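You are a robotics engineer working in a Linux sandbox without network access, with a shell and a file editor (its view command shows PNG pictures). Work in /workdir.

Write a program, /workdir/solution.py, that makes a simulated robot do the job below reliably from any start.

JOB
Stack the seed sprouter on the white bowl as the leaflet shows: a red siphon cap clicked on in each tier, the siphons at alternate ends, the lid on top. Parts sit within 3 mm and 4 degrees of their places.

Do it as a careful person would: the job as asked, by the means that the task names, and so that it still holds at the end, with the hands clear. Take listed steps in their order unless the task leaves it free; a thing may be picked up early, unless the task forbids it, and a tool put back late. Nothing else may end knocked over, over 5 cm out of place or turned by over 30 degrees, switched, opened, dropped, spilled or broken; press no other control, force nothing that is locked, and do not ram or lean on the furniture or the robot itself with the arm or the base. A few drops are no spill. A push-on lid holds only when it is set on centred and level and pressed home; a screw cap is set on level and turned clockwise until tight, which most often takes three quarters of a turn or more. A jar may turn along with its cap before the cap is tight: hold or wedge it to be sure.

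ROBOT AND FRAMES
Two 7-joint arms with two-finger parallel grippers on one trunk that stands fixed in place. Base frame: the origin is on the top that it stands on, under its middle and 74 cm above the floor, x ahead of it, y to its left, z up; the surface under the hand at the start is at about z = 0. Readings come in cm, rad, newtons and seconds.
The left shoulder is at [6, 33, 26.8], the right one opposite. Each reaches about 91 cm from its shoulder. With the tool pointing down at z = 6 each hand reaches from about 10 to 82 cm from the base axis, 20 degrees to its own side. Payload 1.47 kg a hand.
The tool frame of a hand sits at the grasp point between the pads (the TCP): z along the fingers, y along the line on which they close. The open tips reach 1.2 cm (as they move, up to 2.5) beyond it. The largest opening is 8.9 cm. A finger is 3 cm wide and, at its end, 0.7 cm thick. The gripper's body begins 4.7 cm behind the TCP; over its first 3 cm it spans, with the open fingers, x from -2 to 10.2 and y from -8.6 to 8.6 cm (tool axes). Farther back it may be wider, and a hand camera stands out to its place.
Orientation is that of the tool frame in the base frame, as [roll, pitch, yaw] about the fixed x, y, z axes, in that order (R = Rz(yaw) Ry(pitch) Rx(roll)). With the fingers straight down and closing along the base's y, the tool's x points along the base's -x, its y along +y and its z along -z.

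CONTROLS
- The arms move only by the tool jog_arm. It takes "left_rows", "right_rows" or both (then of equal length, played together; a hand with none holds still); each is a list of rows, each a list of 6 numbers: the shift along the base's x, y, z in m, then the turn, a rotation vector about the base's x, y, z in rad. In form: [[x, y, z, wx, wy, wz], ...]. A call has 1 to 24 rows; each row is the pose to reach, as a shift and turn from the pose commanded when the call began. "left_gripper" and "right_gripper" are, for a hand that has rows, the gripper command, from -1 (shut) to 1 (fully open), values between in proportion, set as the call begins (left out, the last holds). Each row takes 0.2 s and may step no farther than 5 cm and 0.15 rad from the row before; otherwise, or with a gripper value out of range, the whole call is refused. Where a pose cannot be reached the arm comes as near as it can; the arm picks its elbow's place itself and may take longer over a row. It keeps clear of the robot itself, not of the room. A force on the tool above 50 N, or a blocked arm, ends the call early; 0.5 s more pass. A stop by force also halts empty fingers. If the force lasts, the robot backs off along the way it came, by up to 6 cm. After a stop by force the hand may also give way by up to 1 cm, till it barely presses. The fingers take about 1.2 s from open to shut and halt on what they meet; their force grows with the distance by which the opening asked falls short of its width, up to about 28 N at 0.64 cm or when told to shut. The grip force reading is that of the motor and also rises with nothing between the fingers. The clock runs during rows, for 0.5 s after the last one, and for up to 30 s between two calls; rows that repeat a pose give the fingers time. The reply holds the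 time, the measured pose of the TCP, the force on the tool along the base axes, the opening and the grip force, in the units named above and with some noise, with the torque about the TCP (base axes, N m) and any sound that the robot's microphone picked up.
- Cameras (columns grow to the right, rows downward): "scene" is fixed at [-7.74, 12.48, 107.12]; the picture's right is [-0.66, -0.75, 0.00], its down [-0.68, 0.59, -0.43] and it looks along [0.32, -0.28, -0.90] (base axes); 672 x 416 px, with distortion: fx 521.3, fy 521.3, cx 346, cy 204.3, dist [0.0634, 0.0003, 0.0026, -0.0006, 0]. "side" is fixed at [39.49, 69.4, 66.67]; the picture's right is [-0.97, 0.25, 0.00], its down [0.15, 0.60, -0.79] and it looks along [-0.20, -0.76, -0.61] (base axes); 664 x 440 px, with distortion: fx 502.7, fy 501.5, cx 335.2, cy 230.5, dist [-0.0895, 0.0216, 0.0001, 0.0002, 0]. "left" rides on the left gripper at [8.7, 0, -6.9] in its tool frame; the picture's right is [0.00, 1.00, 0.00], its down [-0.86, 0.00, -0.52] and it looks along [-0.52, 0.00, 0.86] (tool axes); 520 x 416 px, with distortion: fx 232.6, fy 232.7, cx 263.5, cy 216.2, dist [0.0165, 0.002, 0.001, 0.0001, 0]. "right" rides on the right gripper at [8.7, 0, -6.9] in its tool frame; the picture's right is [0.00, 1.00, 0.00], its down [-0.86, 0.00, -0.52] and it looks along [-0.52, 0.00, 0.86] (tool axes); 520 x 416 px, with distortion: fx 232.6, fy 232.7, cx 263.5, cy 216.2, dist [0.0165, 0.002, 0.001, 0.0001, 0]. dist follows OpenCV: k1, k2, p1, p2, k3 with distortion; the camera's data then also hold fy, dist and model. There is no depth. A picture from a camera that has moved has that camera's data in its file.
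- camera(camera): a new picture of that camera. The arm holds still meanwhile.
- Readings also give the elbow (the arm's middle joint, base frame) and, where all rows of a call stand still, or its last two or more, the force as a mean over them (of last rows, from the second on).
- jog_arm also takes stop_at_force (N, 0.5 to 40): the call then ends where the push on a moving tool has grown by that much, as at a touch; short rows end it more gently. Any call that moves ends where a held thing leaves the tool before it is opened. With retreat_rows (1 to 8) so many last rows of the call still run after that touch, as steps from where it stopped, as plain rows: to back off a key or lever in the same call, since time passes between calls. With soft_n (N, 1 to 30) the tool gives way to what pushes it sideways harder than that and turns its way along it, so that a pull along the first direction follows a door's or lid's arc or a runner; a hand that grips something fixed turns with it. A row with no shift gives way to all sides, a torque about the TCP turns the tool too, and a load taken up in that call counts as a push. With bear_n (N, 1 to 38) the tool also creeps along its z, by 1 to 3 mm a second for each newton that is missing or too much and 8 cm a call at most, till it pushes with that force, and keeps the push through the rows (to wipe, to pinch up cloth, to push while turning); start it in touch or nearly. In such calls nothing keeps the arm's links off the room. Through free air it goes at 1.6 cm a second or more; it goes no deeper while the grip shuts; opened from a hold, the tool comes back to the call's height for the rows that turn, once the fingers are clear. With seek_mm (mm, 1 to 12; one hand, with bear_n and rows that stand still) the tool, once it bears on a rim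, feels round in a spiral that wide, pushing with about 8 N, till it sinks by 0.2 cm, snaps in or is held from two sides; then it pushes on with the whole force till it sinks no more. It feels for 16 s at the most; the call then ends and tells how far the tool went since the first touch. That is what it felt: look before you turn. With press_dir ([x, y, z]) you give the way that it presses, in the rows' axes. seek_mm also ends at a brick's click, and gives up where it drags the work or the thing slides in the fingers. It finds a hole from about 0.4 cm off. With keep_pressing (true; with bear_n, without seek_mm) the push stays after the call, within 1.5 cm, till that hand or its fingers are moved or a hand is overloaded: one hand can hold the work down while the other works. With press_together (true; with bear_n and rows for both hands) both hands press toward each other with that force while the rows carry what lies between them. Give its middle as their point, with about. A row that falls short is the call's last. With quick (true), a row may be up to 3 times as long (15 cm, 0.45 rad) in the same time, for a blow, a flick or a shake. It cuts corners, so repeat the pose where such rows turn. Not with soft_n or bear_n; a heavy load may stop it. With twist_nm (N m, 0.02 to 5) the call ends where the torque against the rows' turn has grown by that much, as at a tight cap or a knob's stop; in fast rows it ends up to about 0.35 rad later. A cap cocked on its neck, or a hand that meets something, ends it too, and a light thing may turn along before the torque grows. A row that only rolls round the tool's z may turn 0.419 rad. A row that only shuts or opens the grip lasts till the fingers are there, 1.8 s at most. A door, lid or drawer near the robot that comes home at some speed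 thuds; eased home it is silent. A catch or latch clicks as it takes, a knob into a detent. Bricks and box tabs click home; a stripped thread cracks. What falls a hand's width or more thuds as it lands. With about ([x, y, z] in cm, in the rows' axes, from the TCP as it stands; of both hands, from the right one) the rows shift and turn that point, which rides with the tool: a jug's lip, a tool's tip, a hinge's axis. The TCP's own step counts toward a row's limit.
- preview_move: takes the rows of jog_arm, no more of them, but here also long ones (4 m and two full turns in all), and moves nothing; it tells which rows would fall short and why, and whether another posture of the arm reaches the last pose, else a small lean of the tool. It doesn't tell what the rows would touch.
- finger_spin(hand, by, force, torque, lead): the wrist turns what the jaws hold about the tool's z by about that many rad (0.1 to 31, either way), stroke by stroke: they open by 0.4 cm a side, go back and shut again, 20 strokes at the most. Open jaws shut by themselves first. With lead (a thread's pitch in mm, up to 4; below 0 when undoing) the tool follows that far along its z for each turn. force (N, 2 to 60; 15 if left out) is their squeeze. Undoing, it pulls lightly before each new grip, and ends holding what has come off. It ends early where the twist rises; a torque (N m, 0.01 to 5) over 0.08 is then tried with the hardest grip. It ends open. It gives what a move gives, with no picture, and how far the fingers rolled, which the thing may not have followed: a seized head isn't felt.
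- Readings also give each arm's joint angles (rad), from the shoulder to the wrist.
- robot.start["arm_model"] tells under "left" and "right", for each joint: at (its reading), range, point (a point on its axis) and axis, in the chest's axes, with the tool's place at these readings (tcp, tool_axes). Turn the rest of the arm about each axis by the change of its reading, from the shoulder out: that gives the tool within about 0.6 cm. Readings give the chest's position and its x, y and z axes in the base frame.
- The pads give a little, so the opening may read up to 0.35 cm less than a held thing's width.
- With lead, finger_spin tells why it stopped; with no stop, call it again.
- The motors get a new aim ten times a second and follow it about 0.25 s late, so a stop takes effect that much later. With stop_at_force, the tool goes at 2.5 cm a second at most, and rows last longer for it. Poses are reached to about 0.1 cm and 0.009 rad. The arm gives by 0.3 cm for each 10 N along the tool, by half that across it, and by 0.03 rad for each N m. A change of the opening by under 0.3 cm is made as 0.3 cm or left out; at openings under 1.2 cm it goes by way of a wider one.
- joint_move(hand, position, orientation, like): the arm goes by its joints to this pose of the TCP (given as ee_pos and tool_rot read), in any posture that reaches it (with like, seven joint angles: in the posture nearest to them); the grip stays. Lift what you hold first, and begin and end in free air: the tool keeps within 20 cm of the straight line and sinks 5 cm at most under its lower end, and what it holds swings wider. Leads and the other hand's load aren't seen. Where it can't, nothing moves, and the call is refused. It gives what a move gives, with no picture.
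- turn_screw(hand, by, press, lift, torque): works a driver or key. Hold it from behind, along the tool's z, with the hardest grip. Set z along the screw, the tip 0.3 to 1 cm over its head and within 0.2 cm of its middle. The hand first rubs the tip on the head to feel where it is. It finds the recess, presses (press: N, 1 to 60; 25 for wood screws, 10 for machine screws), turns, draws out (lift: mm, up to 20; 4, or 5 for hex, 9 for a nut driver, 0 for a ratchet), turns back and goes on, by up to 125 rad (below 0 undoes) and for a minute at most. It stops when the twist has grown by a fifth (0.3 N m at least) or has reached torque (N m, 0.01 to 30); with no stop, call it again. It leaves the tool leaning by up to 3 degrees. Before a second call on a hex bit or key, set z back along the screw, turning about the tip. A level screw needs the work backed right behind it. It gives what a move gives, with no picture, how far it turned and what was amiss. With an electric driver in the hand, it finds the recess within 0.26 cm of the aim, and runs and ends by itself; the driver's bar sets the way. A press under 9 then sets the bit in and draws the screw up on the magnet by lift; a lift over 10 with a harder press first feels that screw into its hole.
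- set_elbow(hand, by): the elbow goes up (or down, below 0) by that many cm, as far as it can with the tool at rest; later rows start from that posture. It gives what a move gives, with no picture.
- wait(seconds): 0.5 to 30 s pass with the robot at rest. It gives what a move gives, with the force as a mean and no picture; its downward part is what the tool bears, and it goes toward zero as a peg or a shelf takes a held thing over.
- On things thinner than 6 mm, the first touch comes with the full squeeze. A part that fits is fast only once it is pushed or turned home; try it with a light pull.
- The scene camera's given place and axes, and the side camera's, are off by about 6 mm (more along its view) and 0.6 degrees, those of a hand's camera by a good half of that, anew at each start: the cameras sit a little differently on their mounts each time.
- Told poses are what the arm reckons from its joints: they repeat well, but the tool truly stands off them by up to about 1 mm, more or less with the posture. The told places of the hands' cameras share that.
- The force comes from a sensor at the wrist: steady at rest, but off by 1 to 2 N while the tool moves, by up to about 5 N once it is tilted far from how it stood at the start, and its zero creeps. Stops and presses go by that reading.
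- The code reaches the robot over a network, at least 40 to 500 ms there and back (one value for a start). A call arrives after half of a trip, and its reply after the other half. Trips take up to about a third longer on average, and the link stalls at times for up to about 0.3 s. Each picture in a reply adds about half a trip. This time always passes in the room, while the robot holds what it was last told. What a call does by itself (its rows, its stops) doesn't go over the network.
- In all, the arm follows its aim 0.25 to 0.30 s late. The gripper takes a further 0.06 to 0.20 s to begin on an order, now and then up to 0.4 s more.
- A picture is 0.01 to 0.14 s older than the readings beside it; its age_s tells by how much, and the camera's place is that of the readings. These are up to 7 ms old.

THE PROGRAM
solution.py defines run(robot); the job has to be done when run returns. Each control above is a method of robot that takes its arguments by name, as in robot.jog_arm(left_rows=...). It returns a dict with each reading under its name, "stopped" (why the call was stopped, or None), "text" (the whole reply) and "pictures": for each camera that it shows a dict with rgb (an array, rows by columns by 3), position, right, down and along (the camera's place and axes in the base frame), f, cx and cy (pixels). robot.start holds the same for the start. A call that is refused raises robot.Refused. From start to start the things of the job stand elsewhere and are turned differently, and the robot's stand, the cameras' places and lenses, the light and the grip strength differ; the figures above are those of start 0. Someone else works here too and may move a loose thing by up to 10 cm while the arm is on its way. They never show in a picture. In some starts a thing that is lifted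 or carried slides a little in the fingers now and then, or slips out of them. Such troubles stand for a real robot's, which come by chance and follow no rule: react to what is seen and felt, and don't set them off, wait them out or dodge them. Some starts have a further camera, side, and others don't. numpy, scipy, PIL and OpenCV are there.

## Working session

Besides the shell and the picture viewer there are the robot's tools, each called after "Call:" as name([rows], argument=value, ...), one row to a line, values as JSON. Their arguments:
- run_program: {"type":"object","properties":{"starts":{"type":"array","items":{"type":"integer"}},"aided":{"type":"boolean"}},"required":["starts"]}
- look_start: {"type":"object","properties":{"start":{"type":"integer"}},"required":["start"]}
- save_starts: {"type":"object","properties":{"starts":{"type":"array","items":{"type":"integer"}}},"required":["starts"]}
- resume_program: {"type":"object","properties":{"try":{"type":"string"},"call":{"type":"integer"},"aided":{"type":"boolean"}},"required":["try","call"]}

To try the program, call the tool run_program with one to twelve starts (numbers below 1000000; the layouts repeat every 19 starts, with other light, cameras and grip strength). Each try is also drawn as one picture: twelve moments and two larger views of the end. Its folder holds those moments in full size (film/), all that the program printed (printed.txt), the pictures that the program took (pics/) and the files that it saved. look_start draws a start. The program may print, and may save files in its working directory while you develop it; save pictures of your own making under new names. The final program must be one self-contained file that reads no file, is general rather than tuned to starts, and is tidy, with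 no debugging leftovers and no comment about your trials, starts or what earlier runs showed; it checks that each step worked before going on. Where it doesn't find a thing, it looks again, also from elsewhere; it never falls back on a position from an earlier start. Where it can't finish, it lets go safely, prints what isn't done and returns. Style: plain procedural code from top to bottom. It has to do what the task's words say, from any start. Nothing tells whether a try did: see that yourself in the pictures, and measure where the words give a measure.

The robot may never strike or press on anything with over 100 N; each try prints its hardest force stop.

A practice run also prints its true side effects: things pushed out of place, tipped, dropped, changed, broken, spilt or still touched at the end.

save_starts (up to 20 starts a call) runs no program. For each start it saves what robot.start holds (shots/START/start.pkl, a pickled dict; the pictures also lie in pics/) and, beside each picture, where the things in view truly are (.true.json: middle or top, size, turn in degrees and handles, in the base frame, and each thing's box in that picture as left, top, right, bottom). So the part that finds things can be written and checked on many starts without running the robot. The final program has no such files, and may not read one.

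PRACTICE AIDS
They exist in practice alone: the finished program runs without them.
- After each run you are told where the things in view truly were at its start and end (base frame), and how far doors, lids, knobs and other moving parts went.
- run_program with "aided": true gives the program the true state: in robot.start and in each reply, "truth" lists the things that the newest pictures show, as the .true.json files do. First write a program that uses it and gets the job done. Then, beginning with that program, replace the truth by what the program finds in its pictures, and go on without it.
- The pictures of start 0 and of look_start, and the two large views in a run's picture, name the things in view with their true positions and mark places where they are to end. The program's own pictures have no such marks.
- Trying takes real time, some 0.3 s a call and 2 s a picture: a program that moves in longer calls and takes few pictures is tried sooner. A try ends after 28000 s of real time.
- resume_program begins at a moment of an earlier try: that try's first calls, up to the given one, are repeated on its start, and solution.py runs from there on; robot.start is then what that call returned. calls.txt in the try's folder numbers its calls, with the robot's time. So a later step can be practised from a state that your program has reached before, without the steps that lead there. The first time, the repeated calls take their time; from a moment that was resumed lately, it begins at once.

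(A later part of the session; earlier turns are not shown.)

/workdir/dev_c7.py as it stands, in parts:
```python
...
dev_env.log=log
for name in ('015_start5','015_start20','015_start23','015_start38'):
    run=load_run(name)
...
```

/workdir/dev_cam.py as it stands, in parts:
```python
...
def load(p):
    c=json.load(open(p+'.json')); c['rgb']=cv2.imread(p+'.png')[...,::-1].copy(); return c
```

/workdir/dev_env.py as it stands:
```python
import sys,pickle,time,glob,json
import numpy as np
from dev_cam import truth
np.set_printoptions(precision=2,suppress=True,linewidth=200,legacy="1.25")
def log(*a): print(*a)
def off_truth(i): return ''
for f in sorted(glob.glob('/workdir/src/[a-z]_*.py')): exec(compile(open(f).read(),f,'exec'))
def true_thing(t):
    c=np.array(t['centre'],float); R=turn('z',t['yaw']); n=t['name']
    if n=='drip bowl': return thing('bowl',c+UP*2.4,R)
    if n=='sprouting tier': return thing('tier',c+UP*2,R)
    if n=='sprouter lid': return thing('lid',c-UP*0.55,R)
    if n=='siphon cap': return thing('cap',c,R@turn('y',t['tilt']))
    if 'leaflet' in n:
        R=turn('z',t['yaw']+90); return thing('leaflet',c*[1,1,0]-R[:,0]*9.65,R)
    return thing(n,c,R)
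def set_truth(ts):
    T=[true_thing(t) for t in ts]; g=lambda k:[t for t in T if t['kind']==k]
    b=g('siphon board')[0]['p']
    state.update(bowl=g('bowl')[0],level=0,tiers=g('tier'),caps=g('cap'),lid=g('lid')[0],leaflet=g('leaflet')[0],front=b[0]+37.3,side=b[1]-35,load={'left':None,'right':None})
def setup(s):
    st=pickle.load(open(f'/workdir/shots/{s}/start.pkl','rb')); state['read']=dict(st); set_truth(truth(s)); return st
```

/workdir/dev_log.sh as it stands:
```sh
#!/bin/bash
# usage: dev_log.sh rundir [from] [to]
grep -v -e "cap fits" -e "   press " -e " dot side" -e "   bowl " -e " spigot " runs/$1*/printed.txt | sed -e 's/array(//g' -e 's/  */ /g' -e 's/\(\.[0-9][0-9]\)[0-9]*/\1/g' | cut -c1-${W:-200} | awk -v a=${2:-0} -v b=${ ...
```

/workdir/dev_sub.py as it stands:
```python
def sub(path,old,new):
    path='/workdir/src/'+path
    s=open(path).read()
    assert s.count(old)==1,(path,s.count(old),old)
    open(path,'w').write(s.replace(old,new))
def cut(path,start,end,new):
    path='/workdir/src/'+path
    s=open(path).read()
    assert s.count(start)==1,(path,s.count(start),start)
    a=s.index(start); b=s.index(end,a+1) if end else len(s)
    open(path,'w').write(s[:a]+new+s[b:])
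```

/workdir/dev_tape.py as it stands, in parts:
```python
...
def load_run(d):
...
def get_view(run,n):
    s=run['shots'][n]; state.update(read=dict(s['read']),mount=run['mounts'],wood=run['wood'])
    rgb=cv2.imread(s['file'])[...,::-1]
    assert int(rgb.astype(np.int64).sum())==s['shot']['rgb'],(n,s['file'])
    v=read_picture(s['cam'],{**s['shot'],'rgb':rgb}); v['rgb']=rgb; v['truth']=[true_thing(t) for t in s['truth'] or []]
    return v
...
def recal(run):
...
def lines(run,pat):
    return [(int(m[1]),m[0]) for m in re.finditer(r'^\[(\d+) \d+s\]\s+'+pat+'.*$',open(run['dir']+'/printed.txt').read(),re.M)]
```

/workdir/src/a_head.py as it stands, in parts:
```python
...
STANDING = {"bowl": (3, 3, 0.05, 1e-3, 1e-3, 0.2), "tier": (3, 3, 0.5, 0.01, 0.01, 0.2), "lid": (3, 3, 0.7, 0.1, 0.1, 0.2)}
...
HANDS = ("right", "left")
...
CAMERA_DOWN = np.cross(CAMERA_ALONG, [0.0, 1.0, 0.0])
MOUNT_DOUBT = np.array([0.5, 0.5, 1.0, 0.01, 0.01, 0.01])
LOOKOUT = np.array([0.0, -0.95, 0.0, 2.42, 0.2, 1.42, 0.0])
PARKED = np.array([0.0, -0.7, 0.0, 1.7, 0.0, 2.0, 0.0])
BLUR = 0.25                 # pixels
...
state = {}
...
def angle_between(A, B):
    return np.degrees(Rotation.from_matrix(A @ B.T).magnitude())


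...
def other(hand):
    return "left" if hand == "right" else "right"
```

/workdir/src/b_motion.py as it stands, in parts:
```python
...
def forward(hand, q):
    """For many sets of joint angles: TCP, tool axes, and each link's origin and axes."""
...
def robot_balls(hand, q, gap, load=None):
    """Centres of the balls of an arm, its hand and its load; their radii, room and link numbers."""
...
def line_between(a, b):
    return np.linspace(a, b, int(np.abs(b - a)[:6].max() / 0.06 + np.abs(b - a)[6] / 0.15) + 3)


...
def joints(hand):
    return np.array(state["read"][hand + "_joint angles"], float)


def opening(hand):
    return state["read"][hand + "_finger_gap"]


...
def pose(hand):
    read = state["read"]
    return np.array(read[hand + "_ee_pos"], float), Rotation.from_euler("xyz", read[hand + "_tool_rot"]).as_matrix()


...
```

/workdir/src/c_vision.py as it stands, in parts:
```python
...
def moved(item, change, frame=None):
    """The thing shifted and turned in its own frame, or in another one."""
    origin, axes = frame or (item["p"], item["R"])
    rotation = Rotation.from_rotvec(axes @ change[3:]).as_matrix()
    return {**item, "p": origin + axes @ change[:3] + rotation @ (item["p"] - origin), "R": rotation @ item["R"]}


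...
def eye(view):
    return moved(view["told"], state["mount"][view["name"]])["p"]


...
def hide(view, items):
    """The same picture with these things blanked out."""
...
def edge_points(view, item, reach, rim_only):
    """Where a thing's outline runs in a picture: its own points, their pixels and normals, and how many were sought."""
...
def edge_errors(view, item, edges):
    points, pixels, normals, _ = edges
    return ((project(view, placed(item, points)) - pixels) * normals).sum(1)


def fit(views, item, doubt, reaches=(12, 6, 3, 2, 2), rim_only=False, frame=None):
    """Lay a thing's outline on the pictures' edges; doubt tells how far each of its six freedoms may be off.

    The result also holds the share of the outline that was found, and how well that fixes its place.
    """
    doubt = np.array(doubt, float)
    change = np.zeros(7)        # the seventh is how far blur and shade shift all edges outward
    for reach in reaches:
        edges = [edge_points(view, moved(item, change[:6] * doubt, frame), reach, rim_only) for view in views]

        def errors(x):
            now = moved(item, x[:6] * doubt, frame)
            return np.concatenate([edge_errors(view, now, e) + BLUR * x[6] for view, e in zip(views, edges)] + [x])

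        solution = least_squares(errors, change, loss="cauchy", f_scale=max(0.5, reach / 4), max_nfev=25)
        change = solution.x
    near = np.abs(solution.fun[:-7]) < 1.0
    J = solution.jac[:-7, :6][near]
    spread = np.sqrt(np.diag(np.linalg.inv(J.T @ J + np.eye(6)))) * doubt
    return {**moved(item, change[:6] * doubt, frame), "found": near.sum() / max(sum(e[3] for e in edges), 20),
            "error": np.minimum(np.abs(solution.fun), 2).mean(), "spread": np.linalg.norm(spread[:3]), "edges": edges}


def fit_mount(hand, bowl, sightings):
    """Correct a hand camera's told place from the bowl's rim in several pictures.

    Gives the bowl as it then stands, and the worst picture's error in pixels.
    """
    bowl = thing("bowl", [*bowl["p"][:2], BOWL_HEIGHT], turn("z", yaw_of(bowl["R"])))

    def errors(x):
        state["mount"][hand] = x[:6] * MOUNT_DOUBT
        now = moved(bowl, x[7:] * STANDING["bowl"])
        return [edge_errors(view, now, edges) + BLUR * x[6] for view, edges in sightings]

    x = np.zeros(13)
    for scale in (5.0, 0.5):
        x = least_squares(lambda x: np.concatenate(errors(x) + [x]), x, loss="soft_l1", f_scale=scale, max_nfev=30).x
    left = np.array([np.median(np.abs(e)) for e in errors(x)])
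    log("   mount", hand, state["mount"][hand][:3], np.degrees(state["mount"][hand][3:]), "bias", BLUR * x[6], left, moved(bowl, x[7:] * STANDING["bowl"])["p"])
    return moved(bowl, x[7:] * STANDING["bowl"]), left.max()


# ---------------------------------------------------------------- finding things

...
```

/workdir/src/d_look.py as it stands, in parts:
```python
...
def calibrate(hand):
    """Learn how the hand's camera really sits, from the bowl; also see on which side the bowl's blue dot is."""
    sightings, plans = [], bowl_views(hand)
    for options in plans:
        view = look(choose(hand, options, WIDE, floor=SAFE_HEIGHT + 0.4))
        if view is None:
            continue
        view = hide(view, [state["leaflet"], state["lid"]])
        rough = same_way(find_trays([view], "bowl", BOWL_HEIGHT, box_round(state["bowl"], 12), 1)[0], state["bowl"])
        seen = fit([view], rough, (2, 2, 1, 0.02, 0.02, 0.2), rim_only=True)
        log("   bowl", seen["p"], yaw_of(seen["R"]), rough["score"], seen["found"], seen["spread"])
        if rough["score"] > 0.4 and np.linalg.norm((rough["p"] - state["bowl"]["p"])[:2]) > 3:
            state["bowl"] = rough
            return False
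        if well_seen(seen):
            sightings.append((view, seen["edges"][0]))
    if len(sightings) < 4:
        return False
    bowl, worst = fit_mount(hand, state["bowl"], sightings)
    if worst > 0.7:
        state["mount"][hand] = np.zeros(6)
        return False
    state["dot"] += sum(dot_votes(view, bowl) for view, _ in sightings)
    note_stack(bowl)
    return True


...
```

View /workdir/v/cal.png

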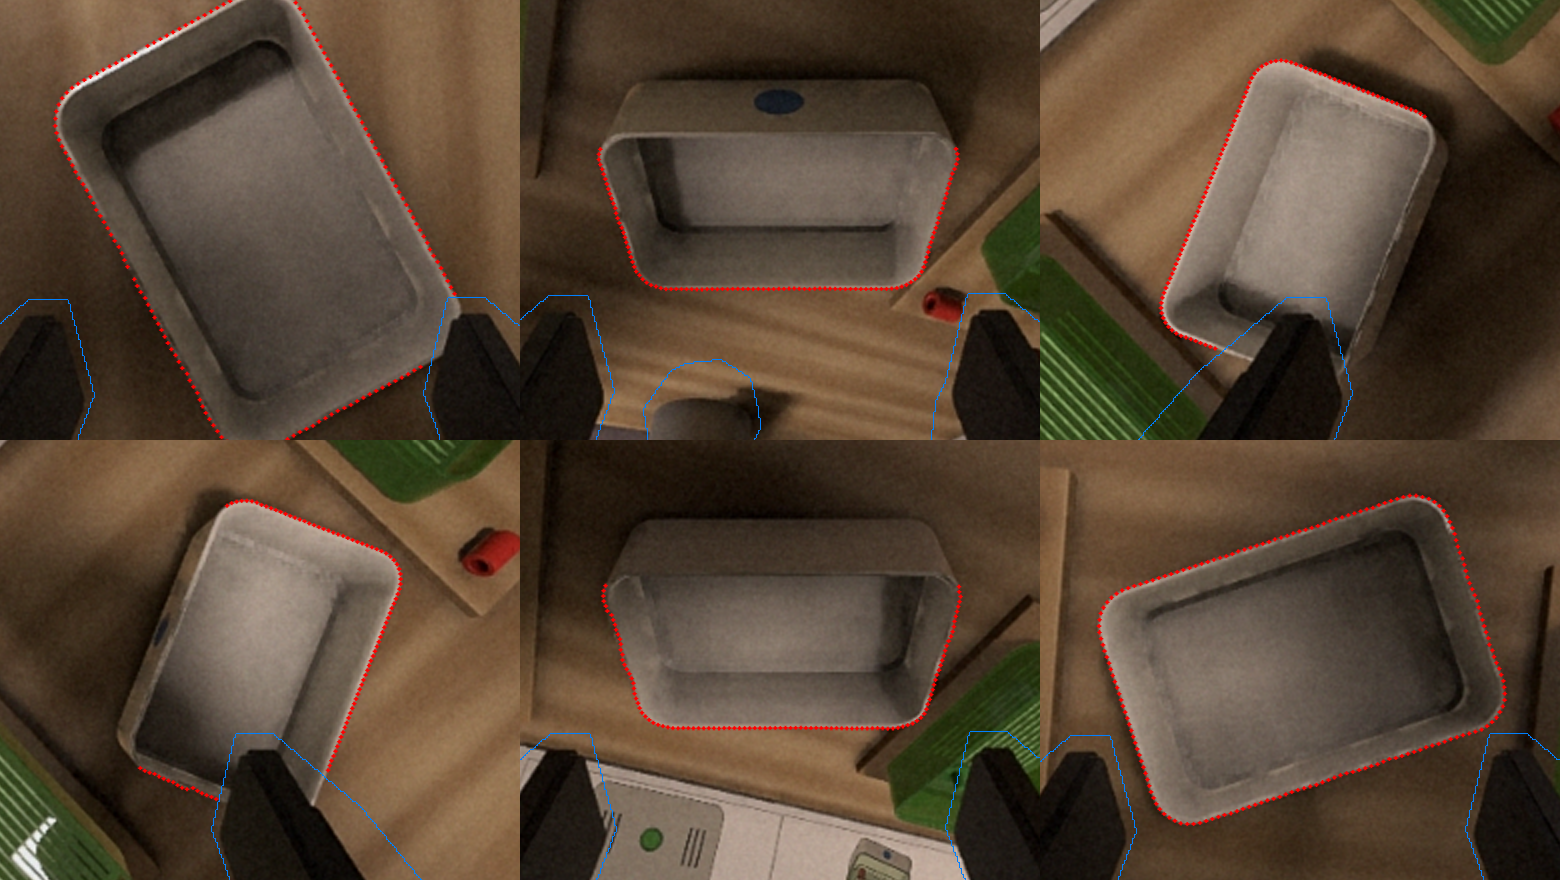

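```bash
cd /workdir && python - <<'EOF'
import sys; sys.path.insert(0,'/workdir')
from dev_tape import *
run=recal(load_run('015_start23'))
end=lines(run,'mount left')[0][0]
sight=[];hand='left'
for n in [n for n in sorted(run['shots']) if n<=end and run['shots'][n]['cam']=='left'][-6:]:
    v=get_view(run,n); b=[t for t in v['truth'] if t['kind']=='bowl'][0]
    seen=fit([v],b,(2,2,1,.02,.02,.2),rim_only=True); sight.append((v,seen['edges'][0]))
    print(n,joints('left'),v['focal'],v['centre'],v['dist']*100, run['shots'][n]['shot'].get('age_s'))
def solve(mode,extra=False):
    def errors(x):
        state["mount"][hand] = x[:6] * MOUNT_DOUBT
        now = moved(b, x[7:13] * STANDING["bowl"])
        out=[]
        for view,edges in sight:
            vv={**view,'focal':view['focal']*(1+0.01*x[13]),'centre':view['centre']+x[14:16]*3} if extra else view
            out.append(edge_errors(vv, now, edges) + BLUR * x[6])
        return out
    x=np.zeros(16)
    s=least_squares(lambda x: np.concatenate(errors(x)+[x*mode]),x); x=s.x
    print(mode,extra,'cost',s.cost,state['mount'][hand][:3],np.degrees(state['mount'][hand][3:]),'bias',x[6]*BLUR,moved(b, x[7:13] * STANDING["bowl"])['p'],x[13:],[round(float(np.sqrt(np.mean(e**2))),2) for e in errors(x)])
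    for (view,ed),e in zip(sight,errors(x)):
        A=np.c_[ed[2],np.ones(len(e))]; c=np.linalg.lstsq(A,e,rcond=None)[0]; print('    ',c,np.std(e-A@c))
solve(1);solve(4);solve(1,True)
EOF
```

```text
   mount right [-0.14 -0.05  0.14] [ 0.04 -0.15  0.14] bias 0.04434712435914839 [0.08 0.22 0.1  0.1  0.09 0.14] [33.37  5.17  4.78]
   mount left [ 0.1   0.16 -0.05] [0.37 0.22 0.12] bias -0.8669680748585241 [0.23 0.25 0.31 0.42 0.29 0.17] [33.34  5.23  5.02]
34 [ 1.09  0.3  -0.06  2.   -0.3   1.29  2.65] [232.6 232.7] [263.5 216.2] [1.65 0.2  0.1  0.01 0.  ] 0.033
37 [ 0.69 -0.   -0.11  2.24  0.22  1.04  0.86] [232.6 232.7] [263.5 216.2] [1.65 0.2  0.1  0.01 0.  ] 0.043
40 [ 1.15 -0.59 -0.04  2.9  -0.54  0.36  0.78] [232.6 232.7] [263.5 216.2] [1.65 0.2  0.1  0.01 0.  ] 0.033
43 [ 0.44 -0.59  0.05  2.9   0.55  0.35 -0.78] [232.6 232.7] [263.5 216.2] [1.65 0.2  0.1  0.01 0.  ] 0.027
46 [ 0.96 -0.25  0.07  2.53 -0.28  0.84 -1.53] [232.6 232.7] [263.5 216.2] [1.65 0.2  0.1  0.01 0.  ] 0.021
49 [ 0.47  0.28  0.09  1.98  0.3   1.35 -2.63] [232.6 232.7] [263.5 216.2] [1.65 0.2  0.1  0.01 0.  ] 0.026
1 False cost 91.1045737860243 [ 0.09  0.17 -0.05] [0.41 0.24 0.13] bias -0.6302252137256131 [33.33  5.23  4.96] [0. 0. 0.] [0.42, 0.47, 0.44, 0.55, 0.62, 0.33]
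     [-0.24 -0.23  0.19] 0.29671308170420796
     [ 0.61 -0.29  0.23] 0.18907082628955094
     [ 0.46  0.01 -0.11] 0.13588917668395956
     [-0.73  0.08  0.02] 0.22859473406003572
     [-0.55 -0.67  0.47] 0.4152267585279929
     [0.28 0.07 0.15] 0.22471712928578041
4 False cost 122.31018150681155 [ 0.09  0.16 -0.03] [0.41 0.24 0.17] bias -0.07434969944434613 [33.33  5.24  4.84] [0. 0. 0.] [0.39, 0.5, 0.57, 0.7, 0.71, 0.41]
     [-0.25 -0.14  0.22] 0.24258313579830512
     [ 0.55 -0.76  0.43] 0.17601299316347435
     [0.82 0.15 0.09] 0.12619721702689113
     [-1.13  0.16  0.26] 0.22607696864117136
     [-0.54 -1.18  0.7 ] 0.4035232083862421
     [0.32 0.16 0.28] 0.17662797487571383
1 True cost 67.12379808895315 [ 0.07  0.18 -0.42] [0.59 0.17 0.16] bias -0.5360329049465004 [33.33  5.24  4.93] [ 1.92 -0.21 -0.26] [0.33, 0.41, 0.22, 0.39, 0.64, 0.3]
     [-0.22 -0.19 -0.12] 0.24965334224864852
     [ 0.48 -0.34  0.3 ] 0.19529582900350562
     [0.28 0.15 0.12] 0.15212755318645957
     [-0.59  0.09  0.29] 0.22391972523513148
     [-0.56 -0.74  0.55] 0.41818682263108703
     [0.32 0.03 0.07] 0.20728274702822444
```

```bash
cd /workdir && python dev_ref.py 2>&1 | cut -c1-220; cat ex9.py; cat runs/016*/printed.txt | cut -c1-200 | head -80
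```

```text
REF 014_start5 389 right other 39.9 (8,8) post 16.5 self 1.7(6,25) 11.8(16,21) 4.8(20,24) [-0.11 -1.06 -0.02  3.03  0.06  1.36 -2.76]
REF 015_start38 92 left other -0.6 (49,3) post 16.5 self 22.7(10,17) 11.9(16,21) 4.8(20,24) [ 1.11  0.69  0.37  1.49 -0.27  1.01  0.49]
REF 015_start38 111 left other 0.5 (49,3) post 16.6 self 22.6(10,17) 11.9(16,21) 4.8(20,24) [ 1.11  0.69  0.37  1.49 -0.27  1.01  0.76]
REF 015_start38 131 left other -0.7 (49,3) post 16.6 self 22.6(10,17) 11.8(16,21) 4.8(20,24) [ 1.11  0.69  0.37  1.49 -0.27  1.01  0.23]
REF 015_start38 166 left other 17.4 (30,6) post 17.9 self 21.2(10,17) 11.9(16,21) 4.8(20,24) [0.89 0.53 0.21 1.73 0.55 0.69 1.71]
REF 015_start38 197 left other 2.0 (49,3) post 16.6 self 22.6(10,17) 11.9(16,21) 4.8(20,24) [ 1.1   0.68  0.37  1.51 -0.27  1.01  1.02]
REF 015_start38 217 left other 0.3 (49,3) post 14.1 self 22.6(10,17) 11.9(16,21) 4.8(20,24) [ 1.36  0.65  0.04  1.51 -0.03  0.98  0.62]
REF 015_start38 242 left other 3.4 (31,4) post 14.0 self 24.3(10,17) 11.9(16,21) 4.8(20,24) [1.24 0.98 0.12 0.98 0.27 1.19 1.49]
REF 015_start38 268 left other 3.5 (31,4) post 14.6 self 24.3(10,17) 11.9(16,21) 4.8(20,24) [1.11 1.01 0.38 0.99 0.03 1.17 1.59]
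REF 015_start38 294 left other 1.4 (31,4) post 12.6 self 24.4(10,17) 11.9(16,21) 4.8(20,24) [ 1.25  1.02  0.31  0.92 -0.28  1.24  1.8 ]
REF 015_start38 461 left other 0.9 (25,4) post 14.6 self 24.3(10,17) 11.9(16,21) 4.8(20,24) [ 1.19  0.99  0.17  0.98  0.32  1.19 -1.7 ]
REF 015_start38 554 left other 0.4 (49,3) post 16.6 self 22.6(10,17) 11.9(16,21) 4.8(20,24) [ 1.1   0.68  0.37  1.5  -0.27  1.01 -0.03]
REF 015_start38 669 right other 40.8 (8,8) post 20.1 self 2.4(2,51) 11.9(16,21) 4.8(20,24) [-0.93 -0.46  0.06  2.94  0.29  1.34  0.24]
REF 015_start38 698 right other 39.4 (8,8) post 17.6 self 2.3(2,51) 11.8(16,21) 4.8(20,24) [-0.36 -0.54 -0.59  2.95  0.03  1.29  0.49]
REF 015_start38 727 right other 39.7 (11,8) post 18.9 self 2.3(2,51) 11.9(16,21) 4.8(20,24) [-1.45 -0.54  0.62  2.92  0.49  1.43  0.02]
REF 015_start38 754 left other 0.9 (25,4) post 14.8 self 24.3(10,17) 11.9(16,21) 4.8(20,24) [ 1.03  1.04  0.49  0.99  0.02  1.17 -1.58]
REF 015_start38 886 right other 39.7 (11,8) post 18.9 self 2.3(2,51) 11.9(16,21) 4.8(20,24) [-1.45 -0.54  0.62  2.92  0.49  1.43  0.02]
REF 015_start38 909 left other 9.8 (22,37) post 13.9 self 23.2(10,17) 11.9(16,21) 4.8(20,24) [ 1.48  0.73 -0.53  1.38 -0.04  1.19 -0.18]
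REF 015_start5 459 right other 41.1 (6,6) post 19.1 self 8.2(9,17) 11.9(16,21) 4.8(20,24) [ 0.17 -0.47  0.09  2.9  -0.19  0.57  0.94]
{'', 'it found no way there; nothing moved'}
--
ok  015_start38 452 left other 1.6 (25,4) post 12.6 self 23.0(10,17) 11.9(16,21) 4.8(20,24) [ 1.44  0.69 -0.06  1.42 -0.09  0.95 -2.22]
ok  015_start38 935 left other 1.6 (25,4) post 12.6 self 23.0(10,17) 11.9(16,21) 4.8(20,24) [ 1.44  0.69 -0.06  1.42 -0.09  0.95 -2.22]
--
ok  015_start20 81 right other 18.0 (22,7) post 4.2 self 10.7(9,17) 11.9(16,21) 4.8(20,24) [ 1.34 -0.27  0.07  2.75 -0.6   0.96  2.36]
ok  015_start38 17 right other 16.6 (32,6) post 5.4 self 7.6(8,17) 11.9(16,21) 4.8(20,24) [ 1.28 -0.73  0.25  2.92 -0.43  0.63  1.21]
ok  015_start38 35 left other 7.6 (25,6) post 6.2 self 11.5(9,17) 11.9(16,21) 4.8(20,24) [ 1.52 -0.32 -0.1   2.7  -0.6   0.27  0.77]
ok  015_start38 398 left other 7.1 (45,6) post 6.4 self 16.0(10,17) 11.9(16,21) 4.8(20,24) [ 1.57 -0.01 -0.04  2.33 -0.7   0.93  1.99]
--
ok  014_start5 616 right other 37.6 (25,6) post 19.1 self 4.6(8,17) 11.9(16,21) 4.8(20,24) [ 0.17 -1.12  0.43  3.03  0.27  1.25 -1.31]
--
ok  015_start23 764 left other 11.4 (25,6) post 16.4 self 23.3(10,17) 11.8(16,21) 4.8(20,24) [ 0.99  0.75  0.06  1.36  0.43  1.35 -2.27]
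ok  013_start5 149 right other 41.7 (6,6) post 19.1 self 13.8(10,17) 11.8(16,21) 4.8(20,24) [ 0.4  -0.1   0.01  2.53  0.04  0.71  0.38]
ok  013_start5 276 right other 25.5 (32,6) post 19.5 self 14.1(10,17) 11.8(16,21) 4.8(20,24) [ 0.86 -0.24 -0.01  2.51  0.06  0.67 -0.25]
ok  013_start5 477 right other 27.2 (32,6) post 19.8 self 13.7(10,17) 11.8(16,21) 4.8(20,24) [ 0.82 -0.27 -0.02  2.54  0.07  0.66 -0.3 ]
ok  014_start5 83 right other 22.1 (22,6) post 9.6 self 9.2(9,17) 11.8(16,21) 4.8(20,24) [ 1.02 -0.35  0.16  2.84 -0.67  0.84  2.19]
ok  014_start5 86 right other 36.1 (31,6) post 19.6 self 9.3(9,17) 11.8(16,21) 4.8(20,24) [ 0.66 -0.45 -0.06  2.84  0.17  0.75  1.54]
ok  014_start5 98 right other 19.4 (22,54) post 20.0 self 19.0(10,17) 11.8(16,21) 4.8(20,24) [ 0.88  0.18  0.06  2.02 -0.01  0.94  2.16]
--
ok  013_start5 281 left other 33.9 (22,32) post 19.3 self 18.7(10,17) 11.9(16,21) 4.8(20,24) [ 0.55 -0.38  0.    2.06 -0.35  1.47  1.05]
ok  013_start5 335 right other 38.4 (25,6) post 19.0 self 10.4(9,17) 11.9(16,21) 4.8(20,24) [ 0.34 -0.28 -0.1   2.77  0.64  0.92 -2.3 ]
ok  014_start5 137 right other 40.4 (22,49) post 19.3 self 14.2(10,17) 11.8(16,21) 4.8(20,24) [ 0.53 -0.03 -0.    2.5  -0.    0.68  0.53]
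ok  014_start5 320 left other 41.0 (6,6) post 19.8 self 14.3(10,17) 11.9(16,21) 4.8(20,24) [-0.1  -0.2   0.05  2.49  0.02  0.85 -0.24]
ok  014_start5 406 right other 40.2 (8,8) post 16.8 self 6.1(9,17) 11.8(16,21) 4.8(20,24) [-0.09 -1.   -0.03  3.02  0.09  1.21  0.9 ]
ok  014_start5 538 right other 31.5 (22,6) post 18.4 self 4.9(8,17) 11.9(16,21) 4.8(20,24) [ 0.3  -0.6   0.6   2.93 -0.07  1.11  2.37]
ok  015_start20 34 left other 27.4 (22,37) post 20.0 self 18.7(10,17) 11.9(16,21) 4.8(20,24) [0.76 0.13 0.01 2.06 0.05 1.17 0.17]
def run(robot):
    state.update(robot=robot, read=dict(robot.start), wood={}, mount={hand: np.zeros(6) for hand in HANDS},
                 load={hand: None for hand in HANDS}, bowl=None, leaflet=None, lid=None, tiers=[], caps=[],
                 level=0, clicked=0, capped=False, dot=0.0, heard="", astray=None, taken=None, places=[], failed=[],
                 unreached={hand: [] for hand in HANDS}, front=62.0, side=-60.0)
    def gaps(h):
        C,rad,_,L=robot_balls(h,joints(h),opening(h)); C=C[0]
        O,orad,_,OL=robot_balls(other(h),joints(other(h)),opening(other(h))); O=O[0]
        D=cdist(C,O)-rad[:,None]-orad; S=(cdist(C,C)-rad[:,None]-rad)[L<=1][:,L>=4]
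        return 'other %.1f %s self %.1f %s'%(D.min(),np.unravel_index(D.argmin(),D.shape),S.min(),np.unravel_index(S.argmin(),S.shape))
    for h in HANDS*2: go_to(h,LOOKOUT)
    for h in ('left','right'):
        go_to(other(h),LOOKOUT); go_to(other(h),PARKED); set_gap(h,3.2)
        for yaw,lean in ((0,0),(90,0),(180,0),(-90,0),(180,-30),(0,30),(0,45)):
            R=tool_axes(yaw,lean); p=np.array([28.,-35,12])
            plan=choose(h,[{'cost':0,'route':[(p,R)]}],3.2)
            if not plan or not go_to(h,plan['posture']): log('no',h,yaw,lean); continue
            rows=[[-0.008*(k+1),0,0,0,0,0] for k in range(24)]
            r=robot.preview_move(**{h+'_rows':rows})
            log(h,yaw,lean,r['text'][:400])
            st=call('jog_arm',**{h+'_rows':rows})
            log('  ->',pose(h)[0],angle_between(pose(h)[1],R),joints(h),gaps(h),st['stopped'],force(h),st['text'][:200].replace('\n','|'))
            jog(h,p,R)
[7 17s] left 0 0 left hand would fall short: row 13, 14, 15, 16, 17, 18, 19, 20, 21, 22, 23, 24 (row 13: the arm would meet the other arm; short by 0.9 cm and 0.0 rad; no clear posture reaches the las
[8 20s]   -> [ 18.5  -35.03  12.06] 0.15 [ 1.38  0.93  0.02  0.96 -0.02  1.25  1.4 ] other 1.4 (31, 4) self 24.3 (10, 0) None [ 0.   0.  -0.1] clock: 19.9|left_ee_pos: [18.5, -35.03, 12.06]|left_tool_
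[11 24s] left 90 0 left hand would fall short: row 11, 12, 13, 14, 15, 16, 17, 18, 19, 20, 21, 22, 23, 24 (row 11: the arm would meet the robot's body; short by 0.7 cm and 0.0 rad; no clear posture re
[12 27s]   -> [ 19.93 -35.01  12.04] 0.11 [ 1.52  0.96 -0.31  0.93  0.27  1.28  2.83] other 3.1 (32, 3) self 24.4 (10, 0) None [-0.2  0.   0. ] clock: 26.7|left_ee_pos: [19.93, -35.01, 12.04]|left_too
[15 34s] left 180 0 left hand would fall short: row 6, 7, 8, 9, 10, 11, 12, 13, 14, 15, 16, 17, 18, 19, 20, 21, 22, 23, 24 (row 6: the arm would meet the other arm; short by 0.6 cm and 0.0 rad; no cle
[16 36s]   -> [ 23.77 -35.06  12.08] 0.1 [ 1.3   1.01  0.04  0.81 -0.03  1.31 -1.81] other 1.9 (25, 4) self 24.4 (10, 0) None [-0.1  0.1 -0.2] clock: 36.0|left_ee_pos: [23.77, -35.06, 12.08]|left_tool
[19 40s] left -90 0 left hand would fall short: row 11, 12, 13, 14, 15, 16, 17, 18, 19, 20, 21, 22, 23, 24 (row 11: the arm would meet the robot's body; short by 0.7 cm and 0.0 rad; no clear posture r
[20 43s]   -> [ 19.89 -35.02  12.01] 0.19 [ 1.37  0.94  0.    0.94  0.    1.26 -0.2 ] other 3.2 (49, 3) self 24.4 (10, 0) None [-0.1  0.   0.1] clock: 42.6|left_ee_pos: [19.89, -35.02, 12.01]|left_too
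[23 46s] left 180 -30 left hand would fall short: row 2, 3, 4, 5, 6, 7, 8, 9, 10, 11, 12, 13, 14, 15, 16, 17, 18, 19, 20, 21, 22, 23, 24 (row 2: the arm would meet the other arm; short by 0.8 cm and 0
[24 48s]   -> [ 27.18 -35.01  12.06] 0.27 [ 1.36  0.93  0.1   1.04 -0.65  1.17 -1.46] other 2.4 (23, 5) self 24.2 (10, 0) None [-0.4  0.4  0.4] clock: 47.7|left_ee_pos: [27.18, -35.01, 12.06]|left_too
[27 53s] left 0 30 left hand would fall short: row 2, 3, 4, 5, 6, 7, 8, 9, 10, 11, 12, 13, 14, 15, 16, 17, 18, 19, 20, 21, 22, 23, 24 (row 2: the arm would meet the other arm; short by 1.0 cm and 0.0 
[28 54s]   -> [ 27.41 -35.09  12.04] 0.28 [ 1.4   0.93  0.03  1.04 -0.6   1.15  1.66] other 2.5 (22, 5) self 24.2 (10, 0) None [-0.5  0.6  0.4] clock: 54.0|left_ee_pos: [27.41, -35.09, 12.04]|left_too
[29 55s] no left 0 45
[35 64s] right 0 0 right hand would fall short: row 13, 14, 15, 16, 17, 18, 19, 20, 21, 22, 23, 24 (row 13: the arm would meet the robot's body; short by 0.8 cm and 0.0 rad; no clear posture reaches t
[36 64s]    STOPPED jog_arm stopped in row 10 (right hand): the arm was blocked (forearm on something outside); the commanded pose is now the measured one
[36 67s]   -> [ 21.06 -35.31  11.92] 0.65 [ 0.22 -1.42 -0.49  3.17 -0.49  1.4   0.24] other 41.2 (6, 6) self 3.5 (9, 0) stopped in row 10 (right hand): the arm was blocked (forearm on something outsid
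[37 67s]    STOPPED jog_arm stopped in row 2 (right hand): the arm was blocked (forearm on something outside); the commanded pose is now the measured one
[38 68s]    STOPPED joint_move stopped (right hand): the arm was blocked; the commanded pose is now the measured one
[38 70s] OFF POSTURE right [-0.09 -0.81  0.    3.02  0.    0.94 -1.66] [ 0.22 -1.41 -0.5   3.17 -0.5   1.38  0.23]
[38 70s] no right 90 0
[40 73s] right 180 0 right hand would fall short: row 6, 7, 8, 9, 10, 11, 12, 13, 14, 15, 16, 17, 18, 19, 20, 21, 22, 23, 24 (row 6: the arm would meet the robot's body; short by 0.4 cm and 0.0 rad; n
[41 75s]   -> [ 23.61 -34.97  11.98] 0.25 [-0.37 -1.17  0.34  3.13  0.34  1.18  2.77] other 37.6 (8, 8) self 1.7 (4, 8) None [-0.2  0.2 -0.3] clock: 75.1|left_ee_pos: [26.76, 32.98, 54.3]|left_tool_ro
[44 78s] right -90 0 right hand would fall short: row 11, 12, 13, 14, 15, 16, 17, 18, 19, 20, 21, 22, 23, 24 (row 11: the arm would meet the robot's body; short by 0.7 cm and 0.0 rad; no clear posture
[45 78s]    STOPPED jog_arm stopped in row 10 (right hand): the arm was blocked (forearm on something outside); the commanded pose is now the measured one
[45 81s]   -> [ 21.07 -35.48  11.8 ] 0.73 [ 0.22 -1.44 -0.5   3.17 -0.51  1.41  1.82] other 41.2 (6, 6) self 3.4 (9, 0) stopped in row 10 (right hand): the arm was blocked (forearm on something outsid
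[46 81s]    STOPPED jog_arm stopped in row 2 (right hand): the arm was blocked (forearm on something outside); the commanded pose is now the measured one
[46 82s] no right 180 -30
[46 82s] no right 0 30
[46 82s] no right 0 45
cpu 0.3
```

```bash
cd /workdir && grep -h -E "^\[(166|909) .*REFUSED" runs/015_start38/printed.txt; grep -h -E "^\[459 .*REFUSED" runs/015_start5/printed.txt; ./dev_log.sh 015_start38 150 172;  ./dev_log.sh 015_start38 895 915; ./dev_log.sh 015_start5 450 480; python - <<'EOF'
import sys; sys.path.insert(0,'/workdir')
from dev_tape import *
for name,ns in (('015_start38',(166,909)),('015_start5',(459,))):
    tape=pickle.load(open(f'runs/{name}/tape.pkl','rb'))
    for n in ns:
        kw=tape[n][1]; h=kw['hand']
        prev=[t for t in tape[:n] if not isinstance(t[2],str) and h+'_ee_pos' in t[2]][-1][2]
        q0=np.array(prev[h+'_joint angles']); line=line_between(q0,np.array(kw['like'])); tcp,tool=forward(h,line)[:2]
        print(name,n,h,q0,prev[h+'_ee_pos'],prev[h+'_finger_gap'],'->',np.array(kw['like']),np.array(kw['position']),np.array(kw['orientation']),'turn',angle_between(tool[0],tool[-1]),'other',prev[other(h)+'_joint angles'])
        C,rad,_,L=robot_balls(h,line,prev[h+'_finger_gap']); O,orad,_,OL=robot_balls(other(h),np.array(prev[other(h)+'_joint angles']),8.9)
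        print('  other',np.array([(cdist(c,O[0])-rad[:,None]-orad).min() for c in C]))
        print('  self',np.array([(cdist(c,c)-rad[:,None]-rad)[L<=1][:,L>=4].min() for c in C]))
EOF
```

```text
[166 234s] REFUSED left [ 0.91  0.95  0.21  1.28  0.93  1.26 -2.15] [0.89 0.53 0.21 1.73 0.55 0.69 1.71]
[909 1267s] REFUSED left [ 1.4   0.69 -0.01  1.42 -0.12  0.95 -2.21] [ 1.48  0.73 -0.53  1.38 -0.04  1.19 -0.18]
[459 639s] REFUSED right [-0.01 -0.7   0.    1.7   0.    2.   -0.  ] [ 0.17 -0.47  0.09  2.9  -0.19  0.57  0.94]
[150 208s] cap [ 18.79 -31.99 1.76] [-0.92 -0.4 0. ] found 0.85 0.06 ERR [-0.21 0.11 0.06] yaw 0 tilt 90
[153 212s] cap [ 18.82 -31.99 1.75] [0.92 0.39 0. ] found 0.92 0.05 ERR [-0.18 0.11 0.05] yaw 0 tilt 90
[153 212s] end 1 facing 0.55 ratio 1.11
[153 212s] cap plan ('left', 2.58, True, -30, [-0.7 , -0. , 2.45]), [-0.5 , 0. , -0.87]), [ 0.94, 0.96, 0.16, 1.27, 0.96, 1.29, -2.15]))
[158 222s] cap from hover [-0.01 -0.02 -0. ] found 0.94 ERR [-0.19 0.08 0.04] yaw 0 tilt 90
[162 230s] lowered [-0.03 -0. 0.03] [ 0. -0.1 0.1] False
[163 231s] shut 1.68 [ 0.3 -0.1 0. ] [-0.72 0. 2.44]
[166 234s] REFUSED left [ 0.91 0.95 0.21 1.28 0.93 1.26 -2.15] [0.89 0.53 0.21 1.73 0.55 0.69 1.71]
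[896 1245s] survey ('lid', [ 36.8, -45.3, 1.8]), 0.98) ('tier', [ 36.8, -44.9, 4.9]), 0.66) ('tier', [26. , -7.7, 4.9]), 0.49) ('tier', [ 6. , -32.5, 4.9]), 0.43) ('tier', [ 6.8, 32.7, 4.9]), 0.4) ('t
[896 1245s] STEP fit_siphon 9 level 3
[904 1259s] cap [ 16.7 -36.09 1.7 ] [-0.27 0.96 0. ] found 0.94 0.05 ERR [-0.1 0.01 0. ] yaw 0 tilt 90
[908 1267s] cap [ 16.7 -36.08 1.7 ] [-0.27 0.96 0. ] found 0.95 0.04 ERR [-0.1 0.02 0. ] yaw 0 tilt 90
[908 1267s] end 1 facing 0.52 ratio 1.15
[909 1267s] REFUSED left [ 1.4 0.69 -0.01 1.42 -0.12 0.95 -2.21] [ 1.48 0.73 -0.53 1.38 -0.04 1.19 -0.18]
[913 1274s] cap [ 16.72 -36.14 1.72] [ 0.28 -0.96 0. ] found 0.97 0.04 ERR [-0.08 -0.04 0.02] yaw 0 tilt 90
[913 1274s] end -1 facing 0.53 ratio 1.18
[913 1274s] end 1 facing 0.37 ratio 0.47
[913 1274s] cap plan ('left', 11.25, False, 25, [-0.65, 0. , 2.1 ]), [-0., 1., 0.]), [ 1.19, 0.99, 0.17, 0.98, 0.32, 1.19, -1.7 ]))
[914 1274s] REFUSED left [ 1.43 1.14 -0.32 0.6 0.32 1.57 0.2 ] [ 1.19 0.99 0.17 0.98 0.32 1.19 -1.7 ]
[452 629s] HEARD ['heard: snap'] snap
[456 635s] stack [36.74 4.78 15.08] -71.56 shift [-0.22 0.29 0.03] found 1.0 0.03 tilt 0.03 ERR [ 0.04 -0.12 0.08] yaw 0 tilt 0
[456 635s] cap in tier [ 4.83 0.01 -1.8 ] 2.03
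[456 635s] STEP close_lid 0 level 3
[459 639s] REFUSED right [-0.01 -0.7 0. 1.7 0. 2. -0. ] [ 0.17 -0.47 0.09 2.9 -0.19 0.57 0.94]
[463 644s] lid [ 42.48 -30.74 1.9 ] 68.74 tilt 0.44 shift [ 0.08 -0.04 0.1 ] found 1.0 0.04 ERR [ 0.09 -0.14 0.05] yaw -0 tilt 0
[463 644s] grip ('right', 0.94, [0. , 0. , 2.85]), [ 0.06, -0.14, -0. , 2.58, -0. , 0.71, 0.43]))
[470 655s] lid [ 42.47 -30.51 1.69] 68.76 tilt 0.19 shift [-0.01 0.22 -0.21] found 0.99 0.04 ERR [ 0.08 0.09 -0.16] yaw -0 tilt 0
[474 663s] lowered [-0.04 -0.01 -0.02] [-1.1 -0.1 -0.1] False
[475 664s] shut 2.36 [-1.3 0. -0.1] [0. 0. 2.85]
[480 671s] in hand [ 0.02 -0.11 2.94] shift [ 0.02 -0.11 0.09] turn [-0.05 -0.07 -0.18] found 0.72 0.04 ERR [-0. 0.11 -0.22] yaw 1 tilt 0
[480 671s] stack [36.76 4.98 14.87] -71.48 shift [ 0.02 0.2 -0.21] found 1.0 0.03 tilt 0.02 ERR [ 0.06 0.08 -0.13] yaw 1 tilt 0
015_start38 166 left [ 0.91  0.95  0.21  1.28  0.93  1.26 -2.15] [20.46, -31.3, 9.2] 1.68 -> [0.89 0.53 0.21 1.73 0.55 0.69 1.71] [ 30.81 -26.26  13.26] [3.14 0.52 1.05] turn 154.33217711463365 other [-0.01, -0.702, 0.003, 1.703, 0.003, 1.998, -0.007]
  other [ 6.93  7.16  7.41  7.67  7.95  8.25  8.56  8.88  9.22  9.58  9.96 10.34 10.65 10.88 11.13 11.38 11.65 11.93 12.22 12.54 12.86 13.21 13.56 13.94 14.33 14.73 15.15 15.58 15.85 15.87 15.95 16.07 16.24
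 16.46 16.72 17.03 17.37 17.44]
  self [23.57 23.53 23.48 23.44 23.39 23.34 23.29 23.24 23.19 23.14 23.08 23.03 22.97 22.91 22.85 22.8  22.73 22.67 22.61 22.55 22.48 22.42 22.35 22.28 22.21 22.14 22.07 22.   21.92 21.85 21.77 21.7  21.62
 21.54 21.46 21.38 21.3  21.22]
015_start38 909 left [ 1.4   0.69 -0.01  1.42 -0.12  0.95 -2.21] [19.62, -31.45, 11.67] 8.88 -> [ 1.48  0.73 -0.53  1.38 -0.04  1.19 -0.18] [ 40.39 -18.51  14.12] [-2.78  0.15 -1.22] turn 137.81787565778265 other [-0.002, -0.698, 0.002, 1.698, -0.002, 2.0, -0.005]
  other [1.64 1.58 1.62 1.78 2.09 2.55 3.17 3.95 4.86 5.9  7.06 8.31 9.64 9.75 9.71 9.69 9.68 9.7  9.71 9.71 9.7  9.7  9.72 9.75 9.81]
  self [23.03 23.04 23.05 23.06 23.06 23.07 23.08 23.09 23.09 23.1  23.11 23.11 23.12 23.13 23.14 23.14 23.15 23.16 23.16 23.17 23.18 23.19 23.19 23.2  23.21]
015_start5 459 right [-0.01 -0.7   0.    1.7   0.    2.   -0.  ] [26.8, -32.97, 54.26] 8.83 -> [ 0.17 -0.47  0.09  2.9  -0.19  0.57  0.94] [ 36.27 -27.16  11.24] [-3.14 -0.21 -0.52] turn 30.053764921236837 other [-0.012, -0.702, 0.0, 1.702, 0.007, 1.998, -0.012]
  other [40.83 40.87 40.92 40.96 41.   41.   41.   41.   41.01 41.01 41.01 41.01 41.02 41.02 41.02 41.03 41.03 41.03 41.04 41.04 41.05 41.05 41.06 41.07 41.07 41.08 41.08 41.09 41.1  41.11 41.11 41.12 41.13]
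  self [21.42 21.17 20.91 20.63 20.35 20.07 19.77 19.46 19.14 18.82 18.49 18.15 17.8  17.44 17.08 16.7  16.32 15.94 15.54 15.14 14.74 14.32 13.91 13.48 13.05 12.55 11.95 11.34 10.73 10.11  9.48  8.85  8.21]
```

```bash
cd /workdir && python - <<'EOF'
from dev_sub import *
# --- fitting: only the edges are softened, the doubts stay square
sub('c_vision.py','''def fit(views, item, doubt, reaches''','''def softened(errors, scale):
    """Errors far over the scale count less and less."""
    return np.sign(errors) * scale * np.sqrt(np.log1p((errors / scale) ** 2))


def fit(views, item, doubt, reaches''')
cut('c_vision.py','''    doubt = np.array(doubt, float)
''','''def fit_mount''','''    doubt = np.array(doubt, float)
    blur = BLUR * (2.4 if item["kind"] == "cap" else 1)
    change = np.zeros(7)        # the seventh is how far blur and shade shift all edges outward

    def errors(x):
        now = moved(item, x[:6] * doubt, frame)
        return np.concatenate([edge_errors(view, now, e) + blur * x[6] for view, e in zip(views, edges)])

    for reach in reaches:
        edges = [edge_points(view, moved(item, change[:6] * doubt, frame), reach, rim_only) for view in views]
        solution = least_squares(lambda x: np.r_[softened(errors(x), max(0.6, reach / 3)), x], change, max_nfev=25)
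        change = solution.x
    left = np.abs(errors(change))
    J = solution.jac[:-7, :6][left < 1]
    spread = np.sqrt(np.diag(np.linalg.inv(J.T @ J + np.eye(6)))) * doubt
    return {**moved(item, change[:6] * doubt, frame), "found": (left < 1).sum() / max(sum(e[3] for e in edges), 20),
            "error": np.minimum(np.r_[left, np.abs(change)], 2).mean(), "spread": np.linalg.norm(spread[:3]), "edges": edges}


''')
cut('c_vision.py','''    def errors(x):
        state["mount"][hand]''','''# ---------------------------------------------------------------- finding things''','''    def errors(x):
        state["mount"][hand] = x[:6] * MOUNT_DOUBT
        now = moved(bowl, x[7:13] * STANDING["bowl"])
        return [edge_errors(view, {**now, "p": now["p"] + ARM_DOUBT * off}, edges) + BLUR * x[6]
                for (view, edges), off in zip(sightings, x[13:].reshape(-1, 3))]

    x = np.zeros(13 + 3 * len(sightings))
    for scale in (8.0, 0.8):
        x = least_squares(lambda x: np.r_[softened(np.concatenate(errors(x)), scale), x], x, max_nfev=30).x
    left = np.array([np.median(np.abs(e)) for e in errors(x)])
    log("   mount", hand, state["mount"][hand][:3], np.degrees(state["mount"][hand][3:]), "bias", BLUR * x[6], left, moved(bowl, x[7:13] * STANDING["bowl"])["p"], "arm", np.abs(x[13:]).max() * ARM_DOUBT)
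    return moved(bowl, x[7:13] * STANDING["bowl"]), left.max() < 0.7 and np.abs(x[13:]).max() < 6


''')
sub('c_vision.py',"Gives the bowl as it then stands, and the worst picture's error in pixels.","Gives the bowl as it then stands, and whether all the pictures agree.")
sub('d_look.py','''    bowl, worst = fit_mount(hand, state["bowl"], sightings)
    if worst > 0.7:''','''    bowl, agree = fit_mount(hand, state["bowl"], sightings)
    if not agree:''')
sub('a_head.py','''MOUNT_DOUBT = np.array([0.5, 0.5, 1.0, 0.01, 0.01, 0.01])
''','''MOUNT_DOUBT = np.array([0.25, 0.25, 0.5, 0.005, 0.005, 0.005])
ARM_DOUBT = 0.04            # how far the tool may stand off its told place
''')
EOF
python - <<'EOF'
import sys; sys.path.insert(0,'/workdir')
from dev_tape import *
for name in ('015_start5','015_start20','015_start23','015_start38'):
    t=time.time(); run=recal(load_run(name)); print(name,time.time()-t)
    E={h:[] for h in HANDS}
    for n,l in lines(run,'(stack|on stack|tier|lid) '):
        v=get_view(run,n); kind='lid' if ' lid ' in l else 'tier'
        m=re.search(r'\[\d+ \d+s\]\s+(stack|tier|lid) \[(.*?)\]',l)
        if not m: continue
        p=np.array([float(x) for x in m[2].split()])
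        tr=min([t for t in v['truth'] if t['kind'] in ('tier','bowl','lid')],key=lambda t:np.linalg.norm(t['p']-p))
        if m[1]=='stack' and opening(v['name'])<2.5 and opening(v['name'])>0.1: 
            items=[t for t in v['truth'] if t['kind'] in ('tier','lid') and np.linalg.norm(t['p']-pose(v['name'])[0])<8 and t is not tr]; v=hide(v,items)
        s=fit([v],tr,(1,1,.1,.003,.003,.1) if m[1]=='stack' else STANDING[tr['kind']],rim_only=m[1]=='stack')
        if s['found']>0.8: E[v['name']].append(s['p']-tr['p'])
    for h in HANDS: print('  ',h,len(E[h]),'mean',np.mean(E[h],0),'std',np.std(E[h],0))
EOF
```

```text
   mount right [-0.18  0.17 -0.37] [-0.18  0.11  0.1 ] bias 0.08890968558860353 [0.09 0.1  0.07 0.12 0.09 0.08] [36.77  4.91  4.8 ] arm 0.04019761146732748
   mount left [-0.11  0.02 -0.02] [ 0.21 -0.27 -0.04] bias 0.1934051476947118 [0.1  0.07 0.07 0.08 0.13 0.13] [36.82  4.85  4.82] arm 0.031400160226322776
015_start5 1.1532416343688965
   right 12 mean [ 0.01 -0.02 -0.02] std [0.03 0.03 0.03]
   left 10 mean [ 0.06 -0.02  0.02] std [0.02 0.04 0.02]
   mount right [-0.06  0.19  0.01] [ 0.12 -0.11 -0.06] bias 0.07449650045643841 [0.07 0.13 0.05 0.09 0.09 0.12] [32.24  5.12  4.8 ] arm 0.02124066005440069
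   mount left [0.1  0.22 0.72] [ 0.21 -0.16 -0.19] bias 0.1577820024243577 [0.11 0.14 0.07 0.07 0.1  0.11] [32.23  5.13  4.8 ] arm 0.020601603347812383
015_start20 1.205843448638916
   right 13 mean [ 0.01 -0.01 -0.06] std [0.03 0.04 0.02]
   left 13 mean [-0.02 -0.01 -0.  ] std [0.04 0.03 0.01]
   mount right [-0.16 -0.04  0.13] [ 0.07 -0.1   0.12] bias 0.07510255573180641 [0.05 0.14 0.07 0.1  0.07 0.11] [33.37  5.17  4.79] arm 0.01759467793326342
   mount left [ 0.13  0.13 -0.09] [0.34 0.16 0.12] bias -0.1344952045711906 [0.14 0.16 0.1  0.11 0.16 0.1 ] [33.34  5.24  4.87] arm 0.07198781350155835
015_start23 1.177919626235962
   right 17 mean [ 0.   -0.03 -0.04] std [0.04 0.02 0.01]
   left 20 mean [-0.02  0.06  0.01] std [0.04 0.05 0.04]
   mount right [0.33 0.26 0.64] [-0.15  0.14  0.21] bias 0.1454796735048015 [0.08 0.09 0.06 0.08 0.1  0.11] [23.43 -9.09  4.81] arm 0.019898239428042374
   mount left [-0.03 -0.25 -0.35] [ 0.13 -0.28  0.25] bias 0.026718625402141677 [0.13 0.1  0.1  0.07 0.08 0.05] [23.35 -9.15  4.81] arm 0.03469389579494977
015_start38 1.2628710269927979
   right 8 mean [ 0.    0.   -0.03] std [0.02 0.02 0.01]
   left 35 mean [-0.08 -0.02 -0.02] std [0.02 0.03 0.02]
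```

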